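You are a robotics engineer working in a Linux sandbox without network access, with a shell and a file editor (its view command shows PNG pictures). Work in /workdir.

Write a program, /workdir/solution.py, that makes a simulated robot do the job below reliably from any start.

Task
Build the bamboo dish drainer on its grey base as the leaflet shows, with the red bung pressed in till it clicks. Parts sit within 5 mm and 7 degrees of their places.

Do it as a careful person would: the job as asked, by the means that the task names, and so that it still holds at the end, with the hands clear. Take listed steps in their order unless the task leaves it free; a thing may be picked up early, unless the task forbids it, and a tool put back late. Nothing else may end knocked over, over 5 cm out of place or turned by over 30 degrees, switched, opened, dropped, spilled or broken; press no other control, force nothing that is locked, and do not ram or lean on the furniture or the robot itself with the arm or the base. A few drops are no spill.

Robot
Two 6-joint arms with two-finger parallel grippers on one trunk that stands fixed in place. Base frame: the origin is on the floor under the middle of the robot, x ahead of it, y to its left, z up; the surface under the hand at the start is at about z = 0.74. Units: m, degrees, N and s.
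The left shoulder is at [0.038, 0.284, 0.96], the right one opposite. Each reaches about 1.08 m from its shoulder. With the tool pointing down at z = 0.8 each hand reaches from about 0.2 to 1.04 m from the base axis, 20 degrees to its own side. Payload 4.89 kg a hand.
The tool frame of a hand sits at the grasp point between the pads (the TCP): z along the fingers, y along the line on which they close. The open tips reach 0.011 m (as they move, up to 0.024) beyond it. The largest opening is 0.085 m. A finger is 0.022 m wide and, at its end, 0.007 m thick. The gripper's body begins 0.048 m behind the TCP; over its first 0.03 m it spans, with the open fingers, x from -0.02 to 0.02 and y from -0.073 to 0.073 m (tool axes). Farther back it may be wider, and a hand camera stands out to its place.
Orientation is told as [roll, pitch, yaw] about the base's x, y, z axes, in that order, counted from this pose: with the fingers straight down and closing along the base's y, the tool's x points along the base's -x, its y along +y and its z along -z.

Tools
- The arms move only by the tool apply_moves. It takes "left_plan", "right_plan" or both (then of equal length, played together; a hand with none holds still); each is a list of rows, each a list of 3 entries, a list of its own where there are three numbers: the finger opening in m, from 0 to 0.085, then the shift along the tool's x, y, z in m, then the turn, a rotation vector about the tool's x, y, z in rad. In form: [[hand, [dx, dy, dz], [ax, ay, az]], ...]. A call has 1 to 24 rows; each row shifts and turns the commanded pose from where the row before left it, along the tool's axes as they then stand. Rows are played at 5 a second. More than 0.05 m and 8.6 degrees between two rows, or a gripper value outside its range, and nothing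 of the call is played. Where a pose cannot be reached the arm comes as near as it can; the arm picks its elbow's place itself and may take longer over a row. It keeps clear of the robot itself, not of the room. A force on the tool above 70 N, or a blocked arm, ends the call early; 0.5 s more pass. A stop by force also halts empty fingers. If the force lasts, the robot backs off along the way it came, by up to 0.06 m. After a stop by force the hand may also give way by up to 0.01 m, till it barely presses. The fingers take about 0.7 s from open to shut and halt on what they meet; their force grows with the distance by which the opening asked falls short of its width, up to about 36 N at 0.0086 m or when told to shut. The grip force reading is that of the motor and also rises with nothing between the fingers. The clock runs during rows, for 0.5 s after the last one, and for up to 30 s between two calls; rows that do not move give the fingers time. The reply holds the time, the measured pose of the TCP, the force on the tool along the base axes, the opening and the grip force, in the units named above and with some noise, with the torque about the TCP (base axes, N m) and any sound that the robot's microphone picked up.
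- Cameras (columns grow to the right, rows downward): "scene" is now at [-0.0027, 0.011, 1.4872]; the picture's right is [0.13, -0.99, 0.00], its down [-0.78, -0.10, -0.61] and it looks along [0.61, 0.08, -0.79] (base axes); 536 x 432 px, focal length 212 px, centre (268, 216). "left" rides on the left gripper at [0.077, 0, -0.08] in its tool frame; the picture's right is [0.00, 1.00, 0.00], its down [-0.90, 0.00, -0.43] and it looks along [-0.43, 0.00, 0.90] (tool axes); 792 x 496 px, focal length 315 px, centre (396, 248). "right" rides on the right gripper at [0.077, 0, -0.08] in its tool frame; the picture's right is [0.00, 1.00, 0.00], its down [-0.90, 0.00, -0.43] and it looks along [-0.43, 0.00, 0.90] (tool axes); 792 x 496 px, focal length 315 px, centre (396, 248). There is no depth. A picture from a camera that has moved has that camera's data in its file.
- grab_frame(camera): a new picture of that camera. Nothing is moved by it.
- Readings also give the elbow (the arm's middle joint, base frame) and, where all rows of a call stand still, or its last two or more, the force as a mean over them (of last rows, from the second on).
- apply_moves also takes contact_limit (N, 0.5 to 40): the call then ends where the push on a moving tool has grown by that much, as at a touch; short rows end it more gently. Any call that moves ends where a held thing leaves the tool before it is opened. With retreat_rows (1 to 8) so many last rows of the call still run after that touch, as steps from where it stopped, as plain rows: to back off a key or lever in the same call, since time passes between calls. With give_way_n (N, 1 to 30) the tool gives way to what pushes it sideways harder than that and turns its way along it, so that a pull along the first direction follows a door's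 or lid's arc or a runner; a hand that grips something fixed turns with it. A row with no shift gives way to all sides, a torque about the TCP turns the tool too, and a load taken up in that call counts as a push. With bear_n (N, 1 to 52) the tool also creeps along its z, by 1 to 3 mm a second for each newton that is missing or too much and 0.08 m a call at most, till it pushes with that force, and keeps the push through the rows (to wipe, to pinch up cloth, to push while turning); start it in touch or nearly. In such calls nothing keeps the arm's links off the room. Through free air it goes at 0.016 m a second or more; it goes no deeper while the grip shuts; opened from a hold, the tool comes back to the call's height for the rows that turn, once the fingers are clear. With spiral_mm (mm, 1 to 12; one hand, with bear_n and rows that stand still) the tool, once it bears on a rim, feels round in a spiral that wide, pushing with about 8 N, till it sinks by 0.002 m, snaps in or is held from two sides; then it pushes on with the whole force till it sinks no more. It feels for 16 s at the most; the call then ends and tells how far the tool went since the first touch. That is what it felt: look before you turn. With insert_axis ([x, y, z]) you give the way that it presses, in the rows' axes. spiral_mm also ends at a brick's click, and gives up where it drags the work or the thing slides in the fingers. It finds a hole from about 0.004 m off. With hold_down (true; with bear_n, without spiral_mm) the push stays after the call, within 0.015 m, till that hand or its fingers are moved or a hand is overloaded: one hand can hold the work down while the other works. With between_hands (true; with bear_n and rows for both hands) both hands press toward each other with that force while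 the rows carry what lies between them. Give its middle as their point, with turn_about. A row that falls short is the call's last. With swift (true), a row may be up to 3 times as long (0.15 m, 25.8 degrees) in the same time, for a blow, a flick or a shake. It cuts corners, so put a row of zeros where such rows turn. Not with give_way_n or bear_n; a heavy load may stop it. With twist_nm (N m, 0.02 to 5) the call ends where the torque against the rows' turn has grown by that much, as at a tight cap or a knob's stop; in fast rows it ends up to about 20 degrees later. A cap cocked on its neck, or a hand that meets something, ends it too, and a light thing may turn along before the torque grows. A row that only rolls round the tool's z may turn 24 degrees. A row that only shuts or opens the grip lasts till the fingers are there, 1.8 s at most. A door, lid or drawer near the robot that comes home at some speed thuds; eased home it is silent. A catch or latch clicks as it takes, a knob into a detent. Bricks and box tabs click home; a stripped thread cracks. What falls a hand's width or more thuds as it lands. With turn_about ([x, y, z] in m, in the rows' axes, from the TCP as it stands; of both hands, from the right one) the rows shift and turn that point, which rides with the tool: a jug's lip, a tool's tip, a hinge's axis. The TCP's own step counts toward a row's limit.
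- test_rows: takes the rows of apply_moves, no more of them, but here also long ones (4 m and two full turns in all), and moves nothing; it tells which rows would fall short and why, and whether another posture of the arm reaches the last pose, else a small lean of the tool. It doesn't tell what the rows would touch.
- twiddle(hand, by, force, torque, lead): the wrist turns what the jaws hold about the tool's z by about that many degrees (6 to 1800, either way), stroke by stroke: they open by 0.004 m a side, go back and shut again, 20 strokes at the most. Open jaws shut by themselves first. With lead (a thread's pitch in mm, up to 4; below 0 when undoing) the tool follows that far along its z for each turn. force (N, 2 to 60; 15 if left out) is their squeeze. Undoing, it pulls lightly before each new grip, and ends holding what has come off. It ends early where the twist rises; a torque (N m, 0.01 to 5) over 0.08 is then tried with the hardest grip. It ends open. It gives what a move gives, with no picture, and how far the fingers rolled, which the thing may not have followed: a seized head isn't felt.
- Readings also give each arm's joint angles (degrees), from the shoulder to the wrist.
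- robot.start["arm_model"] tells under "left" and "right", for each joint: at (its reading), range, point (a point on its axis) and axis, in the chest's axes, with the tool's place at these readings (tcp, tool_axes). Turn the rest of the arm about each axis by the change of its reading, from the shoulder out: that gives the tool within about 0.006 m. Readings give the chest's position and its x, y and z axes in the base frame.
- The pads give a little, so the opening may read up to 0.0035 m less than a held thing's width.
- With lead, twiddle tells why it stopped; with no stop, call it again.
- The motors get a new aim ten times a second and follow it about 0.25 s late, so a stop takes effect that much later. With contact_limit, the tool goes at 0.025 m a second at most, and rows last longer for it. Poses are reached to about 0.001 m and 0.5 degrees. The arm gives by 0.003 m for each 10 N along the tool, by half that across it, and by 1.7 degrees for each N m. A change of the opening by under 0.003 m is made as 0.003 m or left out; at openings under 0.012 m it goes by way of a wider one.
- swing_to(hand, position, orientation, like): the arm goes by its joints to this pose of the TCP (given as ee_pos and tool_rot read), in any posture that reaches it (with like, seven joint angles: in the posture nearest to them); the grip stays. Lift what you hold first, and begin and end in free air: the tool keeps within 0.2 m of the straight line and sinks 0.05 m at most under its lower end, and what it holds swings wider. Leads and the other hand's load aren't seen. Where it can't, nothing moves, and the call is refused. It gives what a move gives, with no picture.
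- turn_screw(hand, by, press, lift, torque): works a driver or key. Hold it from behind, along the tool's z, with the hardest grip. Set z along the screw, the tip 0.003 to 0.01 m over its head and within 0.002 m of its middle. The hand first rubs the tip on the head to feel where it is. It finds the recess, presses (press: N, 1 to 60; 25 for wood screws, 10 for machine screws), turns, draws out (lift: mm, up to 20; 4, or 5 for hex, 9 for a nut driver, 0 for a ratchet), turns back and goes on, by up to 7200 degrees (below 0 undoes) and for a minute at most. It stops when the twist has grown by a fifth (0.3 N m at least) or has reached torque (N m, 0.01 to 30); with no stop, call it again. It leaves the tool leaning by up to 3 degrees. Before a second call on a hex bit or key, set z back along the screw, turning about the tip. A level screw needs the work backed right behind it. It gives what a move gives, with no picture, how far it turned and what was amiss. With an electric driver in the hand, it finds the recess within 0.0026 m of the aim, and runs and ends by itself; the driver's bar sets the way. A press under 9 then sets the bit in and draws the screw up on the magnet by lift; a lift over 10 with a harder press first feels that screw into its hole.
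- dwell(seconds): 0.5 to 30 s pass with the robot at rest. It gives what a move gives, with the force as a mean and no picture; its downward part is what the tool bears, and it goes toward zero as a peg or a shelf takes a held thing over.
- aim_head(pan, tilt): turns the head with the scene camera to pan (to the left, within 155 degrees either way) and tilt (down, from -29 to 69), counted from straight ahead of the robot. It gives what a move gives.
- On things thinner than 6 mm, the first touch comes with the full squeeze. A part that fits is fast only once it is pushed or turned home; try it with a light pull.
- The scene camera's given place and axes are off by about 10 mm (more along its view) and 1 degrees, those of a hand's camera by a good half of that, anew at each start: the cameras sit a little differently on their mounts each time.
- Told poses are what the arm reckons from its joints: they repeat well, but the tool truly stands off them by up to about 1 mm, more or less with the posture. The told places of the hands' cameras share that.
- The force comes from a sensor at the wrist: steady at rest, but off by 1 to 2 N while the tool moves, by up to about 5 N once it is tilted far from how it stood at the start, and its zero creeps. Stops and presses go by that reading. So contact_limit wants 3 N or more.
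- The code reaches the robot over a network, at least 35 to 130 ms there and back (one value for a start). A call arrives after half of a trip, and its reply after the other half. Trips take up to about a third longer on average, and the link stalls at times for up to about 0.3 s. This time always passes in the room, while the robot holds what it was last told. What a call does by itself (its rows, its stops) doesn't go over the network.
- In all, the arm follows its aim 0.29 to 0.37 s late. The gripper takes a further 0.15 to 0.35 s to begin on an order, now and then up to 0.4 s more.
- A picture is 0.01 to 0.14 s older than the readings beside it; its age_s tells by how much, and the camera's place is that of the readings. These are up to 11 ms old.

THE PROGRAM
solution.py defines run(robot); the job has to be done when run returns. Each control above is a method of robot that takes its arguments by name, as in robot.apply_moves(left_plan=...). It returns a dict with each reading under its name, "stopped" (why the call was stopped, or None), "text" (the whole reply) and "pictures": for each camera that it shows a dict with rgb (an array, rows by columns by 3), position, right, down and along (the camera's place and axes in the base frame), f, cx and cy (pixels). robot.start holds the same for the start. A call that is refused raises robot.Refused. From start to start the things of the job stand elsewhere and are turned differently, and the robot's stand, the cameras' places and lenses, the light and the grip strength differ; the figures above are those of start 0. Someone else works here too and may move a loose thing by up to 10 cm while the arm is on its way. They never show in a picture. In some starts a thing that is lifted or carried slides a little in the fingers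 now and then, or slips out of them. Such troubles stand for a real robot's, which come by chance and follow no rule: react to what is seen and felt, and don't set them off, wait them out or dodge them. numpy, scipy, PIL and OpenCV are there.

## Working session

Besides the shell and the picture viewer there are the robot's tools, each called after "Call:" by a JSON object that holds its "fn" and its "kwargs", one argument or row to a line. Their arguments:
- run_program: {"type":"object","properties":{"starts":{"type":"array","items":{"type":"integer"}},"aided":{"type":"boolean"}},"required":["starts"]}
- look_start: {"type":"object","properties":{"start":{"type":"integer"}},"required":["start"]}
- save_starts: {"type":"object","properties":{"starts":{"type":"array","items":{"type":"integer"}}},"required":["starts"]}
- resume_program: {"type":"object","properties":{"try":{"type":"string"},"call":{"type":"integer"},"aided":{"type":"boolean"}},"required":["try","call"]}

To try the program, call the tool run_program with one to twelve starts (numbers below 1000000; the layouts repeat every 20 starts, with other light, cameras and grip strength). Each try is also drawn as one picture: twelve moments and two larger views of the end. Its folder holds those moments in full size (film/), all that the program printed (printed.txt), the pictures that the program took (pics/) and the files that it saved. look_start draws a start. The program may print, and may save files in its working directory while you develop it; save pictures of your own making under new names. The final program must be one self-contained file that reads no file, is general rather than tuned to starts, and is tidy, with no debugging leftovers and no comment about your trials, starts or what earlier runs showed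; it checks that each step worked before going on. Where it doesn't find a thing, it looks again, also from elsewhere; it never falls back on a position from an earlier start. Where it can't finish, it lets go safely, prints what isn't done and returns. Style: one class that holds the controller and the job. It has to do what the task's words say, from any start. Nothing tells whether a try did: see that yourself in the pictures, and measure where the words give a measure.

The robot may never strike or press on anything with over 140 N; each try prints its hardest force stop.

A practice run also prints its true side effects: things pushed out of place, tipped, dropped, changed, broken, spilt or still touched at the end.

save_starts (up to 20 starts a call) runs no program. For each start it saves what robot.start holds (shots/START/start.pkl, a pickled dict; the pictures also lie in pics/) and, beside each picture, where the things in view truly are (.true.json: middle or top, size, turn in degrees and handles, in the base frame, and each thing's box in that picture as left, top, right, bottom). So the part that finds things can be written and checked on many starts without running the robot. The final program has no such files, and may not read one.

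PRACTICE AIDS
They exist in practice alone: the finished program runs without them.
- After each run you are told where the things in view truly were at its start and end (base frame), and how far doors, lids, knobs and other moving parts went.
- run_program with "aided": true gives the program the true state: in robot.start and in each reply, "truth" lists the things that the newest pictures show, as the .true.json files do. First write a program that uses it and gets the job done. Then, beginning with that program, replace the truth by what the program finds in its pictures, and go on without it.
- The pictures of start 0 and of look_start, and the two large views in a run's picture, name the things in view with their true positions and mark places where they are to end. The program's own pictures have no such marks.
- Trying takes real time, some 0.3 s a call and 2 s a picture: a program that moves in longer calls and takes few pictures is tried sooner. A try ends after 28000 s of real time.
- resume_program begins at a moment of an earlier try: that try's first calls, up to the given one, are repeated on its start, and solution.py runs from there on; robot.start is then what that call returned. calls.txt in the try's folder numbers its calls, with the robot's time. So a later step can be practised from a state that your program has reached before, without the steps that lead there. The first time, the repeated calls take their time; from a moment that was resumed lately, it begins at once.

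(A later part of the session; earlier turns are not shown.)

```bash
cd /workdir && sed -n 1,620p solution.py
```

```text
"""Builds the bamboo dish drainer: bung, feet, rails, pegs, posts and cup, in the leaflet's order.

The hand cameras are calibrated on the tray and on their own fingers. Parts are found by colour and
fitted edge by edge to models. Each is gripped where the hand has room, measured again in the fingers,
set in by touch and looked at once it is let go. After a mishap the bench is surveyed and planned anew.
Shapes are given in mm; all else is in m and rad. Poses are 4 x 4 matrices.
"""
import collections
import contextlib
import copy
import functools
import itertools
from types import SimpleNamespace

import cv2
import numpy as np
from scipy.linalg import eigvalsh
from scipy.spatial import cKDTree
from scipy.spatial.transform import Rotation

MM = 1e-3
DEG = np.pi / 180
EX, EY, EZ = np.eye(3)
CORNERS = np.array(list(itertools.product((-1.0, 1.0), repeat=3)))
HANDS = ("left", "right")
OTHER = dict(zip(HANDS, HANDS[::-1]))
TOOL_DOWN = np.diag([-1.0, 1.0, -1.0])
COMPASS = Rotation.from_rotvec(np.outer(np.arange(0, 360, 15) * DEG, EZ)).as_matrix()
PARKED = {"left": (0.36, 0.33, 1.10), "right": (0.36, -0.40, 1.10)}
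FULL_OPEN = 0.085
BENCH_HEIGHT = 0.74
AMPLE_ROOM = 0.02
RANDOM = np.random.default_rng(0)


# ---------------------------------------------------------------- geometry

def unit(v):
    return v / (np.linalg.norm(v, axis=-1, keepdims=True) + 1e-12)


def dot(a, b):
    return np.einsum("...i,...i", a, b)


def turn(vector):
    return Rotation.from_rotvec(vector).as_matrix()


def turn_vector(rot):
    return Rotation.from_matrix(rot).as_rotvec()


def turn_between(a, b):
    """The least turn that takes the unit vector a to b."""
    axis = np.cross(a, b)
    sine = np.linalg.norm(axis)
    if sine < 1e-9:
        axis = np.cross(a, EX if abs(a[0]) < 0.9 else EY)
    return turn(unit(axis) * np.arctan2(sine, a @ b))


def angle_between(a, b):
    return np.arccos(np.clip(dot(a, b), -1, 1))


def wrap(angle):
    return (angle + np.pi) % (2 * np.pi) - np.pi


def make_pose(rot=np.eye(3), pos=(0, 0, 0)):
    """One pose, or a stack of them from stacked turns and positions."""
    pose = np.zeros(np.broadcast_shapes(np.shape(rot)[:-2], np.shape(pos)[:-1]) + (4, 4))
    pose[..., :3, :3], pose[..., :3, 3], pose[..., 3, 3] = rot, pos, 1
    return pose


invert = np.linalg.inv


def carry_points(pose, points):
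    offset = pose[:3, 3] if pose.ndim == 2 else pose[:, None, :3, 3]
    return np.asarray(points) @ pose[..., :3, :3].swapaxes(-1, -2) + offset


def shifted(pose, offset):
    return make_pose(pose[..., :3, :3], pose[..., :3, 3] + offset)


def nudged(pose, offset):
    """The pose, shifted and turned in place along and about the outer axes."""
    return make_pose(turn(offset[..., 3:]) @ pose[:3, :3], pose[:3, 3] + offset[..., :3])


def twist_pose(twist):
    return make_pose(turn(twist[3:]), twist[:3])


def pose_offset(pose, origin):
    return np.r_[pose[:3, 3] - origin[:3, 3], turn_vector(pose[:3, :3] @ origin[:3, :3].T)]


def heading(pose):
    return np.arctan2(pose[1, 0], pose[0, 0])


def midpoints(half, spacing):
    count = max(1, round(2 * half / spacing))
    return ((np.arange(count) + 0.5) / count * 2 - 1) * half


def box(x, y, z, adds=True):
    """A box over the ranges x, y and z, added to a shape or cut from it."""
    low, high = np.array([x, y, z], float).T * MM
    return SimpleNamespace(adds=adds, is_round=False, centre=(low + high) / 2, half=abs(high - low) / 2)


def cylinder(diameter, z, at=(0, 0), adds=True, top=None):
    """An upright cylinder over the range z, or a cone that narrows to the diameter top."""
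    r = diameter / 2
    solid = box((at[0] - r, at[0] + r), (at[1] - r, at[1] + r), z, adds)
    slope = (diameter - (top or diameter)) / 2 / (z[1] - z[0])
    solid.is_round, solid.radius = True, lambda height: r * MM - slope * (height + solid.half[2])
    return solid


class Shape:
    """A solid of boxes and cylinders, with the points of its edges and of its skin."""

    def __init__(self, name, colour, solids, spacing, rolls=(0,), holds=(), cap=np.inf, bevel=0):
        """It can rest tipped over by each of rolls (degrees), the first being upright.

        Each of holds is a roll and a yaw that face the hand, the point to grip, the width there and a cost.
        Above the height cap it is white. Its ridges are cut back by bevel.
        """
        self.name, self.colour, self.solids, self.spacing, self.holds = name, colour, solids, spacing * MM, holds
        self.cap, self.bevel = cap * MM, bevel * MM
        self.is_round = solids[0].is_round
        self.tipping_axis = EY if self.is_round else EX
        self.rests = [turn(roll * DEG * self.tipping_axis) for roll in rolls]
        self.twins = make_pose(COMPASS if self.is_round else COMPASS[::12])
        if len(solids) == 1 and self.is_round:
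            self.twins = np.vstack([self.twins, self.twins @ make_pose(turn(np.pi * EX))])
        self.bounds = [(solid.centre, solid.half) for solid in solids if solid.adds]
        self.low = np.min([centre - half for centre, half in self.bounds], 0)
        self.high = np.max([centre + half for centre, half in self.bounds], 0)
        self.edges = self._find_edges()
        self._skins = {}

    def contains(self, points, grow=0.0):
        inside = np.zeros(points.shape[:-1], bool)
        for solid in self.solids:
            x, y, z = np.moveaxis(points - solid.centre, -1, 0)
            more = grow if solid.adds else -grow
            if solid.is_round:
                within = x ** 2 + y ** 2 < (solid.radius(z) + more) ** 2
            else:
                within = (abs(x) < solid.half[0] + more) & (abs(y) < solid.half[1] + more)
            within &= abs(z) < solid.half[2] + more
            inside = inside | within if solid.adds else inside & ~within
        return inside

    def _find_edges(self):
        """Edge points, the ways into the two faces that meet there, and whether it is a ridge."""
        found = []
        for solid in self.solids:
            centre, half = solid.centre, solid.half
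            if solid.is_round:
                angles = midpoints(np.pi, min(self.spacing / half[0], 0.2))
                radial = np.outer(np.cos(angles), EX) + np.outer(np.sin(angles), EY)
                for z in (-half[2], half[2]):
                    found.append((centre + radial * solid.radius(z) + z * EZ, radial, EZ, not solid.adds))
                continue
            for k, s, t in itertools.product(range(3), (-1, 1), (-1, 1)):
                along, a, b = np.roll(np.eye(3), -k, axis=0)
                steps = midpoints(half[k], self.spacing)
                found.append((centre + (s * a + t * b) * half + np.outer(steps, along), a, b, False))
        points = np.vstack([f[0] for f in found])
        a, b = (np.vstack([np.broadcast_to(f[k], f[0].shape) for f in found]) for k in (1, 2))
        bore = np.concatenate([np.full(len(f[0]), f[3]) for f in found])
        signs = np.array([(1, 1), (1, -1), (-1, 1), (-1, -1)])
        filled = np.stack([self.contains(points + 0.1 * MM * (s * a + t * b)) for s, t in signs], 1)
        ridge = filled.sum(1) == 1
        keep = ridge | ((filled.sum(1) == 3) & ~(bore & (self.colour == "wood")))
        odd = signs[np.where(ridge, filled.argmax(1), filled.argmin(1))]
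        return points[keep], (a * odd[:, :1])[keep], (b * odd[:, 1:])[keep], ridge[keep], bore[keep]

    def skin(self, spacing):
        """Points all over the surface."""
        if spacing not in self._skins:
            found = []
            for solid in self.solids:
                grids = [np.linspace(-h, h, int(2 * h / spacing) + 2) for h in solid.half]
                for k in (2,) if solid.is_round else range(3):
                    axes = [g[[0, -1]] if i == k else g for i, g in enumerate(grids)]
                    found.append(solid.centre + np.stack(np.meshgrid(*axes), -1).reshape(-1, 3))
                if solid.is_round:
                    angle, z = np.meshgrid(midpoints(np.pi, min(spacing / solid.half[0], 0.8)), grids[2])
                    wall = np.stack([np.cos(angle) * solid.radius(z), np.sin(angle) * solid.radius(z), z], -1)
                    found.append(solid.centre + wall.reshape(-1, 3))
            points = np.vstack(found)
            around = self.contains(points[:, None] + 1e-5 * CORNERS)
            self._skins[spacing] = points[around.any(1) & ~around.all(1)]
        return self._skins[spacing]

    def boxes(self, pose):
        return [(pose @ make_pose(pos=centre), half) for centre, half in self.bounds]

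    def aligned(self, target, pose):
        """The target pose, turned within the shape's symmetry to be as like the other pose as can be."""
        twins = target @ self.twins
        nearest = twins[np.einsum("nij,ij->n", twins[:, :3, :3], pose[:3, :3]).argmax()]
        if not self.is_round:
            return nearest
        return make_pose(turn_between(pose[:3, 2], nearest[:3, 2]) @ pose[:3, :3], nearest[:3, 3])

    def on_ground(self, rot):
        """Its pose when it is turned so and touches level ground at height zero."""
        return make_pose(rot, -(self.skin(0.002) @ rot[2]).min() * EZ)

    def probes(self, rest):
        """Points inside it and just beside it when it rests so."""
        points = self.skin(0.004) @ rest.T
        low, high = points.min(0), points.max(0)
        margin = 0.008 + 0.04 * (high - low).min(where=(True, True, False), initial=1)
        cloud = RANDOM.uniform(low - margin * (EX + EY), high + margin * (EX + EY), (6000, 3)) @ rest
        near = [np.any([(abs(cloud - centre) < half + grow).all(1) for centre, half in self.bounds], 0)
                for grow in (-MM, 0.4 * margin, margin)]
        white = cloud[:, 2] > self.cap
        return cloud[near[0] & ~white][:60], cloud[near[2] & (white | ~near[1])][:80]

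    def outline(self, eye, up):
        """The edges seen from eye: points, directions, the side with more of a cue, and that cue.

        The cue is 0 for none, 1 for brightness and 2 for a warm colour. Level faces are taken to
        be brighter than upright ones. The grey tray's outer wall mirrors the bench, so only its top counts.
        """
        points, a, b, ridge, bore = self.edges
        sight = unit(eye - points)
        outward = np.where(ridge, -1.0, 1.0)[:, None]
        normal_a, normal_b = outward * b, outward * a
        sees_a, sees_b = dot(normal_a, sight) > 0.02, dot(normal_b, sight) > 0.02
        crease = (dot(normal_a, sight) > 0.15) & (dot(normal_b, sight) > 0.15) & (self.bevel == 0)
        contour = ridge & (sees_a != sees_b)
        lit_a, lit_b = normal_a @ up, normal_b @ up
        inward = np.where(sees_a[:, None], a, b)
        side = np.where(crease[:, None], np.where((lit_a > lit_b)[:, None], a, b), inward)
        cue = np.where(crease, abs(lit_a - lit_b) > 0.5, 0)
        if self.colour in ("red", "wood"):
            cue = np.where(contour, np.where(bore, 1, 2), cue * (self.colour == "wood"))
        elif self.colour == "grey":
            upright = np.where(sees_a, lit_a, lit_b) < 0.5
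            side = np.where((contour & upright)[:, None], -side, side)
            contour &= upright | (bore & (dot(a, sight) > 0))
            outer = (abs(points) > self.high - MM)[:, :2].any(1)
            crease = np.where(outer, points[:, 2] > self.high[2] - 0.1 * MM, crease)
            contour &= ~outer
            side = np.where(outer[:, None], -(a + b) * (1, 1, 0), side)
            cue = np.where(outer, 2, np.where(contour, 1, cue))
        else:
            cue = 0 * cue
        keep = crease | contour
        sheer = contour & (abs(dot(a, sight)) > abs(dot(b, sight)))
        points = points + self.bevel * np.where(sheer[:, None], a, b) * (points[:, 2:] < self.cap)
        found = [(points[keep], np.cross(a, b)[keep], side[keep], cue[keep])]
        for solid in self.solids:
            x, y, z = eye - solid.centre
            if not (solid.adds and solid.is_round) or np.hypot(x, y) < 1.5 * abs(solid.radius(z)):
                continue
            heights = midpoints(solid.half[2], self.spacing)[:, None]
            for sign in (-1, 1):
                angle = np.arctan2(y, x) + sign * np.arccos(solid.radius(z) / np.hypot(x, y))
                radial = np.array([np.cos(angle), np.sin(angle), 0])
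                line = solid.centre + radial * solid.radius(heights) + heights * EZ
                line = line[self.contains(line - 0.1 * MM * radial) & ~self.contains(line + 0.1 * MM * radial)]
                ones = np.ones((len(line), 1))
                cue = {"grey": 1, "steel": 0}.get(self.colour, 2)
                found.append((line, ones * EZ, ones * radial * (1 if cue == 1 else -1), np.full(len(line), cue)))
        points, along, side, cue = (np.concatenate(column) for column in zip(*found))
        steps = 0.8 * MM * 1.35 ** np.arange(17)
        rays = points[:, None] + unit(eye - points)[:, None] * steps[:, None]
        seen = ~self.contains(rays, -0.1 * MM - self.bevel).any(1) & (points[:, 2] < self.cap + 8 * MM)
        return points[seen], along[seen], side[seen], np.where(points[:, 2] < self.cap, cue, 0)[seen]


# ---------------------------------------------------------------- the things on the bench

FOOT_YS, RAIL_XS, RAIL_Y = (140, -70), (42, -42), 35
HOLES = (80, 48, 16, -16, -48, -80)
RING, SOCKET = (29.8, -130.7), (-49.9, -132.8)
RACK_XS, RACK_YS = (10, 58, 106), (-75, -25, 25, 75)


def bar_holds(width, height, offsets):
    """Grips just under each long face of a bar, at these distances from its middle."""
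    faces = ((0, (0, height / 2 - 4), width), (180, (0, 4 - height / 2), width),
             (90, (4 - width / 2, 0), height), (-90, (width / 2 - 4, 0), height))
    return [(roll, 0, (x, *point), across, abs(x) / 25) for roll, point, across in faces for x in offsets]


def round_holds(*spots):
    """Grips across the axis of a round shape, each at a height, with the width there and a cost."""
    return [(0, 0, (0, 0, z), width, cost) for z, width, cost in spots]


TRAY = Shape("base", "grey", [
    box((-89.7, 89.7), (-174.6, 174.6), (0, 15.5)), box((-85, 85), (-170, 170), (6, 15.5), False),
    *(box((s * 59.2, s * 76.7), (y + t * 10, y + t * 13.2), (6, 14))
      for y in FOOT_YS for s in (-1, 1) for t in (-1, 1)),
    cylinder(63.6, (6, 15.4), RING), cylinder(57.6, (6, 15.4), RING, False),
    cylinder(25.4, (6, 14.5), SOCKET), cylinder(18.5, (6, 14.5), SOCKET, False)], 2.5)
MAT = Shape("mat", "green", [box((-137, 137), (-114.5, 114.5), (0, 7.5))], 4)
RACK = Shape("rack", "green", [
    box((-137, 137), (-114.5, 114.5), (0, 7.5)),
    *(box((x - 13, x + 13), (-94.5, 94.5), (7.5, 23.5)) for x in RACK_XS)], 4)
BUNG = Shape("bung", "red", [
    cylinder(16.2, (-8, -7), top=17.6), cylinder(17.6, (-7, 0)), cylinder(25.7, (0, 3.2)),
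    cylinder(13.4, (3.2, 16.9)), cylinder(13.4, (16.9, 18.2), top=11.1)], 1.2,
    (0, 65, 113, 180), round_holds((10.5, 13.6, 0), (1.5, 25.7, 3)))
FOOT = Shape("foot", "wood", [
    box((-83.7, 83.7), (-8.9, 8.9), (-12, 12)),
    *(box((x - 10.5, x + 10.5), (-8.9, 8.9), (2, 12), False) for x in RAIL_XS)], 2,
    (0, 90, 180), bar_holds(18, 24, (0, -18, 18)) + [(0, 90, (0, y, 8.5), 63, 3) for y in (-5, 0, 5)])
RAIL = Shape("rail", "wood", [
    box((-124.6, 124.6), (-10, 10), (-13, 13)),
    *(box((y - RAIL_Y - 9.5, y - RAIL_Y + 9.5), (-10, 10), (-13, -4), False) for y in FOOT_YS),
    *(cylinder(12.8, (-3, 13), (x, 0), False) for x in HOLES)], 2,
    (0, 90, 180), bar_holds(20, 26, (0, -32, 32, -75, 75)))
PEG = Shape("peg", "wood", [cylinder(11.9, (-50, 50))], 2.5,
            (0, 90), round_holds((38, 12, 0), (22, 12, 1), (0, 12, 2)), bevel=1.3)
POST = Shape("post", "wood", [cylinder(11.9, (-74.2, 50.5)), cylinder(17, (50.5, 74.2))], 2.5,
             (0, 89), round_holds((63, 17, 0), (28, 12, 1), (-10, 12, 2)), cap=50, bevel=1.3)
CUP = Shape("cup", "steel", [cylinder(55.5, (-47.5, 47.5)), cylinder(53.5, (-45.5, 47.5), adds=False)], 2.5,
            (0, 90), round_holds((36, 55.5, 0), (10, 55.5, 1), (-36, 55.5, 3)))
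STOCK = {TRAY: 1, RACK: 1, MAT: 1, RAIL: 2, FOOT: 2, POST: 2, PEG: 10, CUP: 1, BUNG: 1}
FLAT = {TRAY: 6 * MM, RACK: 8.8 * MM, MAT: 8 * MM}
JOINTS = {RAIL: (FOOT, np.outer(RAIL_XS, EX) * MM), PEG: (RAIL, np.outer(HOLES, EX) * MM)}
JOINTS[POST] = JOINTS[PEG]


def freedom(shape):
    """How readily a resting shape shifts and turns, along and about x, y and z."""
    tilt = 0.01 if shape in FLAT else 4 if shape.is_round else 1
    return np.array([1, 1, min(tilt, 1), tilt, tilt, 1])


def slacks(shape, standing):
    """The tilts (degrees) and heights (mm) at which a shape may be let go and still settles, standing or lying."""
    if standing and shape in (PEG, POST):
        return [(0, 0)]
    if shape.is_round:
        steep = [(24, 1.5)] if standing else []
    else:
        steep = [(30, 0)] if standing else [(30, 0), (42, 0), (42, 3)]
    askew = [(12, 0), (12, 4)] + steep
    return [(0, 0), (0, 4)] + askew + [(-tilt, drop) for tilt, drop in askew]


def make_place(name, shape, pos, depth, yaw=0):
    """Where a part belongs in the tray's frame, and how deep it sinks in there."""
    return SimpleNamespace(name=name, shape=shape, depth=depth * MM,
                           pose=make_pose(turn(yaw * DEG * EZ), np.multiply(pos, MM)))


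SIDES = tuple(zip(("far", "near"), RAIL_XS))
PLACES = [
    make_place("bung", BUNG, (*SOCKET, 14.5), 8),
    *(make_place(f"foot {k + 1}", FOOT, (0, y, 18), 9.5) for k, y in enumerate(FOOT_YS)),
    *(make_place(f"{side} rail", RAIL, (x, RAIL_Y, 23), 11, 90) for side, x in SIDES),
    *(make_place(f"{side} peg {k + 1}", PEG, (x, RAIL_Y + y, 70), 16)
      for side, x in SIDES for k, y in enumerate(HOLES[:-1])),
    *(make_place(f"{side} post", POST, (x, RAIL_Y + HOLES[-1], 94.2), 16) for side, x in SIDES),
    make_place("cup", CUP, (*RING, 53.5), 9.5)]
ACROSS_FEET = make_pose(turn(90 * DEG * EZ), np.array([0, RAIL_Y - 11, 30]) * MM)

# The work keeps to this stretch of the bench (tray's frame). The fence stands for the leaflet behind it,
# the wall on its left and the filter unit on the next bench.
AREA_X, AREA_Y = (-0.235, 0.17), (-0.6, 0.6)
ARM_LIMIT = 0.549
FENCE = np.vstack([
    [(0.17 + 0.3 * z, y, z) for y in np.arange(-0.32, 0.3, 0.01) for z in np.arange(0, 0.29, 0.01)],
    [(x, 0.615, z) for x in np.arange(-0.3, 0.4, 0.015) for z in np.arange(0, 0.5, 0.015)],
    [(x + 0.15 * z, y - min(0.15 * z, 0.035), z) for z in np.arange(0, 0.52, 0.015) for d in np.arange(0, 0.2, 0.015)
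     for x, y in ((0.07 + d, -0.65), (0.07, -0.65 - d))]])


# ---------------------------------------------------------------- hands and arms

class PadShape:
    """The edges of the two finger pads that stand out in the picture of their own camera."""

    def __init__(self, gap):
        tip, found = tip_reach(gap), []
        for sign in (-1, 1):
            inner, grey, outer = (sign * (gap / 2 + d * MM) for d in (0, 1.38, 6.53))
            near, top = 11 * MM, tip - 37.5 * MM
            for start, end, bright, count in (
                    ((-near, inner, top + 2 * MM), (-near, inner, tip - 5 * MM), -sign * EY, 24),
                    ((-7 * MM, inner, tip), (7 * MM, inner, tip), EZ, 16),
                    ((near, grey, top + 2 * MM), (near, grey, tip - 6 * MM), sign * EY, 24),
                    ((near, outer, top + 4 * MM), (near, outer, tip - 12 * MM), -sign * EY, 18),
                    ((near, grey + sign * MM, top), (near, outer - sign * MM, top), EZ, 8)):
                line = np.linspace(start, end, count)
                ones = np.ones((count, 1))
                found.append((line, ones * unit(line[1] - line[0]), ones * bright, np.ones(count, int)))
        self.lines = tuple(np.concatenate(column) for column in zip(*found))

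    def outline(self, eye, up):
        return self.lines


def tip_reach(gap):
    """How far the finger tips reach beyond the TCP at this opening."""
    return np.sqrt(0.0575 ** 2 - (gap / 2 - 0.0057) ** 2) - 0.033


def hand_boxes(gap):
    """The gripper with its camera as (pose, half size) boxes in the tool frame."""
    tip, half = tip_reach(gap) / MM, gap / 2 / MM
    swing = np.arcsin((half - 5.7) / 57.5) - np.arcsin(37 / 57.5)
    elbow = np.array([30.6, -83.7]) + turn(-swing * EZ)[:2, :2] @ (32.5, -6.0)
    boxes = []

    def add(x, y, z):
        solid = box(x, y, z)
        boxes.append((make_pose(pos=solid.centre), solid.half))

    def link(start, end, width, thickness, sign):
        start, end = (np.array([0, sign * p[0], p[1]]) * MM for p in (start, end))
        size = np.array([width, thickness, np.linalg.norm(end - start) / MM + thickness]) * MM / 2
        way = end - start
        boxes.append((make_pose(turn(np.arctan2(-way[1], way[2]) * EX), (start + end) / 2), size))

    for sign in (-1, 1):
        add((-11, 11), sign * np.array([half, half + 7.5]), (tip - 37.5, tip))
        add((-8, 8), sign * np.array([half + 7.5, half + 13.2]), (tip - 42, tip - 6.5))
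        knuckle, heel = (half + 7.5, tip - 44), (half + 25.5, tip - 51)
        link(knuckle, (13.2, -80), 39, 12, sign)
        link(knuckle, heel, 27, 11, sign)
        link(heel, elbow, 28, 12, sign)
        link(elbow, (30.6, -83.7), 14, 14, sign)
    add((-16, 16), (-27, 27), (-75, -48))
    add((-20, 20), (-42, 42), (-100, -70))
    for a, b in ((38, 16), (29, 29), (16, 38)):
        add((-a, a), (-b, b), (-200, -97))
    add((-57, -30), (-18, 18), (-132, -83))
    add((36, 68), (-8, 8), (-130, -102))
    add((61, 99), (-18, 18), (-121, -82))
    return boxes


class Hull:
    """Boxes in the tool frame, for telling how much room there is around them."""

    def __init__(self, boxes):
        self.poses, self.halves = np.array([b[0] for b in boxes]), np.array([b[1] for b in boxes])
        self.corners = np.vstack([carry_points(pose, CORNERS * half) for pose, half in boxes])
        self.low, self.high = self.corners.min(0) - AMPLE_ROOM, self.corners.max(0) + AMPLE_ROOM

    def room(self, tool, points):
        local = carry_points(invert(tool), points)
        local = local[((local > self.low) & (local < self.high)).all(1)]
        beyond = abs((local - self.poses[:, None, :3, 3]) @ self.poses[:, :3, :3]) - self.halves[:, None]
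        return np.sqrt(np.square(np.maximum(beyond, 0)).sum(2).min(initial=AMPLE_ROOM ** 2))


@functools.lru_cache(maxsize=None)
def hand_hull(gap):
    return Hull(hand_boxes(gap))


BALL_RADII = np.array([60, 75, 70, 80, 60, 60, 60, 60]) * MM


def arm_posture(hand, tools):
    """For tool poses: the arm's span, bearing and wrist roll, whether it is possible, and balls that cover it."""
    side = 1 if hand == "left" else -1
    shoulder = np.array([0.06, 0.42 * side, 0.96])
    x, z = tools[..., :3, 0], tools[..., :3, 2]
    wrist = tools[..., :3, 3] - 0.2422 * z
    dx, dy, _ = np.moveaxis(wrist - shoulder, -1, 0)
    bearing = np.arctan2(dy, dx) + side * np.arcsin(np.minimum(0.134 / np.hypot(dx, dy), 1))
    across = np.stack([-np.sin(bearing), np.cos(bearing), 0 * bearing], -1)
    outward = unit(np.cross(z, across))
    bend = wrist - 0.1 * outward
    hinge = bend + 0.127 * side * across
    span = np.linalg.norm(hinge - shoulder, axis=-1)
    roll = np.arctan2(dot(np.cross(outward, x), z), -dot(outward, x))
    fold = np.arccos(np.clip((span ** 2 + 0.392 ** 2 - 0.425 ** 2) / (2 * 0.392 * span), -1, 1))[..., None]
    back = unit(shoulder - hinge)
    forearm = np.cos(fold) * back + np.sin(fold) * np.cross(across, back)
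    along = (hinge + length * forearm for length in (0, 0.08, 0.16, 0.27, 0.392))
    balls = np.stack([wrist, bend, (bend + hinge) / 2, *along], -2)
    possible = ((span > 0.2) & (span < 0.805) & (np.hypot(dx, dy) > 0.225)
                & (abs(roll) < 168 * DEG) & (abs(dot(z, across)) < 0.93))
    return SimpleNamespace(span=span, bearing=bearing, roll=roll, possible=possible, balls=balls)


@functools.lru_cache(maxsize=None)
def parked_arm(hand):
    """Points all around a parked hand and its arm."""
    tool = make_pose(TOOL_DOWN, PARKED[hand])
    centres = carry_points(tool, [(0, 0, -0.04), (0, 0, -0.11), (0, 0, -0.18), (0.05, 0, -0.1)])
    centres = np.vstack([centres, arm_posture(hand, tool).balls])
    return (centres[:, None] + 0.095 * unit(RANDOM.normal(size=(200, 3)))).reshape(-1, 3)


def sweep(hand, start, end):
    """Poses from start to end that lean and roll evenly, the way round that the wrist can go."""
    leans, yaws = [], []
    for tool in (start, end):
        lean = turn_between(-EZ, tool[:3, 2])
        posture = arm_posture(hand, tool)
        near = posture.bearing + posture.roll
        leans.append(turn_vector(lean))
        yaws.append(near + wrap(heading(lean.T @ tool[:3, :3] @ TOOL_DOWN) - near))
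    way = end[:3, 3] - start[:3, 3]
    count = max(np.linalg.norm(way) / 0.04, (np.linalg.norm(leans[1] - leans[0]) + abs(yaws[1] - yaws[0])) / 0.13)
    shares = np.linspace(0, 1, int(count) + 2)[:, None]
    rots = turn(leans[0] + shares * (leans[1] - leans[0])) @ turn((yaws[0] + shares * (yaws[1] - yaws[0])) * EZ)
    return make_pose(rots @ TOOL_DOWN, start[:3, 3] + shares * way)


def way_out(tool):
    """The most upward direction in which the fingers slide along what is between them."""
    return unit(EZ - tool[:3, 1] * tool[2, 1])


@functools.lru_cache(maxsize=None)
def grips(shape):
    """The ways to grip a shape: the tool's pose in its frame, the width, and how awkward it is.

    A firm grip is one to set the part in with.
    """
    pad_spots = [(0, 11, 0), (0, 6, 0.7), (0, 3.5, 2)]
    pad_spots += [(s * aside, *rest) for aside, *rest in ((5, 6, 1), (3.5, 4, 1.8), (7.6, 3.4, 2.5)) for s in (-1, 1)]
    found = []
    for roll, yaw, point, width, cost in shape.holds:
        pitches = range(-165, 181, 15) if shape.is_round or yaw else (0, -20, 20, -35, 35)
        for pitch, (aside, bite, poor) in itertools.product(pitches, pad_spots):
            rot = turn(yaw * DEG * EZ) @ turn(roll * DEG * EX) @ TOOL_DOWN @ turn(pitch * DEG * EY)
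            pos = np.multiply(point, MM) + rot @ (aside * MM, 0, bite * MM - tip_reach(width * MM))
            firm = cost < 3 and (poor < 2.5 or shape in (PEG, POST)) and abs(pitch) <= (30 if shape is BUNG else 60)
            found.append(SimpleNamespace(tool=make_pose(rot, pos), width=width * MM, firm=firm,
                                         cost=cost + poor + min(max(pitch, 0) / 15, 2)))
    hulls = [hand_hull(round(grip.width + 0.002, 4)) for grip in found]
    return [grip for grip, hull in zip(found, hulls) if hull.room(grip.tool, shape.skin(0.002)) > 0.6 * MM]


def firm_grips(shape):
    return [grip for grip in grips(shape) if grip.firm]


# ---------------------------------------------------------------- pictures

def camera_pose(picture):
    axes = np.transpose([picture[key] for key in ("right", "down", "along")])
    return make_pose(Rotation.from_matrix(axes).as_matrix(), picture["position"])


def disc(size):
    return cv2.getStructuringElement(cv2.MORPH_ELLIPSE, (size, size))


def hidden(eye, points, boxes, margin=1.2 * MM):
    """Which points lie behind one of the (pose, half size) boxes."""
    if not boxes or not len(points):
        return np.zeros(len(points), bool)
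    poses, half = np.array([b[0] for b in boxes]), np.array([b[1] for b in boxes]) + margin
    start = np.einsum("mji,mj->mi", poses[:, :3, :3], eye - poses[:, :3, 3])
    outside = (abs(start) > half).any(1)
    rays = (points - eye) @ poses[outside, :3, :3] + 1e-12
    near, far = ((s * half - start)[outside, None] / rays for s in (-1, 1))
    enter, leave = np.minimum(near, far).max(2), np.maximum(near, far).min(2)
    return ((enter < leave) & (enter < 1) & (enter > 0)).any(0)


class View:
    """A picture, with the pose and the opening of the hand that took it, if one did."""

    def __init__(self, picture, mount, tool=np.eye(4), gap=None):
        self.rgb = cv2.GaussianBlur(picture["rgb"].astype(np.float32), (0, 0), 0.6)
        self.focal, self.centre = picture["f"], np.array([picture["cx"], picture["cy"]]) - 0.5
        self.mount, self.tool, self.gap = mount, tool, gap
        self.hand_boxes = [] if gap is None else [(tool @ pose, half) for pose, half in hand_boxes(gap)]

    @property
    def camera(self):
        return self.tool @ self.mount

    def project(self, points):
        local = carry_points(invert(self.camera), points)
        return local[..., :2] / np.maximum(local[..., 2:], 1e-3) * self.focal + self.centre

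    def within(self, pixels, margin=0):
        size = np.array(self.rgb.shape[1::-1]) - 1
        return ((pixels >= margin) & (pixels <= size - margin)).all(-1)

    def sample(self, image, poses, points):
        """For each pose, the values of a picture-sized image where the points show; zero outside it."""
        relative = (invert(self.camera) @ poses).astype(np.float32)
        x, y, z = (relative[:, k, :3] @ np.float32(points).T + relative[:, k, 3:] for k in range(3))
        scale = np.float32(self.focal) / np.maximum(z, 1e-3)
        column, row = np.float32(self.centre)
        return cv2.remap(image, x * scale + column, y * scale + row, cv2.INTER_LINEAR)

    def over_area(self, bench):
        """Which pixels look onto the working stretch of the bench."""
        camera = invert(bench) @ self.camera
        pixels = np.dstack(np.meshgrid(*map(np.arange, self.rgb.shape[1::-1])))
        rays = (pixels - self.centre) / self.focal @ camera[:3, :2].T + camera[:3, 2]
        spots = camera[:2, 3] + rays[..., :2] * camera[2, 3] / np.maximum(-rays[..., 2:], 1e-6)
        low, high = np.transpose([AREA_X, AREA_Y])
        return ((spots > low) & (spots < high)).all(2)

    def colours(self, middle, bench):
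        """For each colour an image of votes from -1 to 1, judged against the white bench around middle.

        Bright light pales the wood, and in glare it may be as white as the bench.
        """
```

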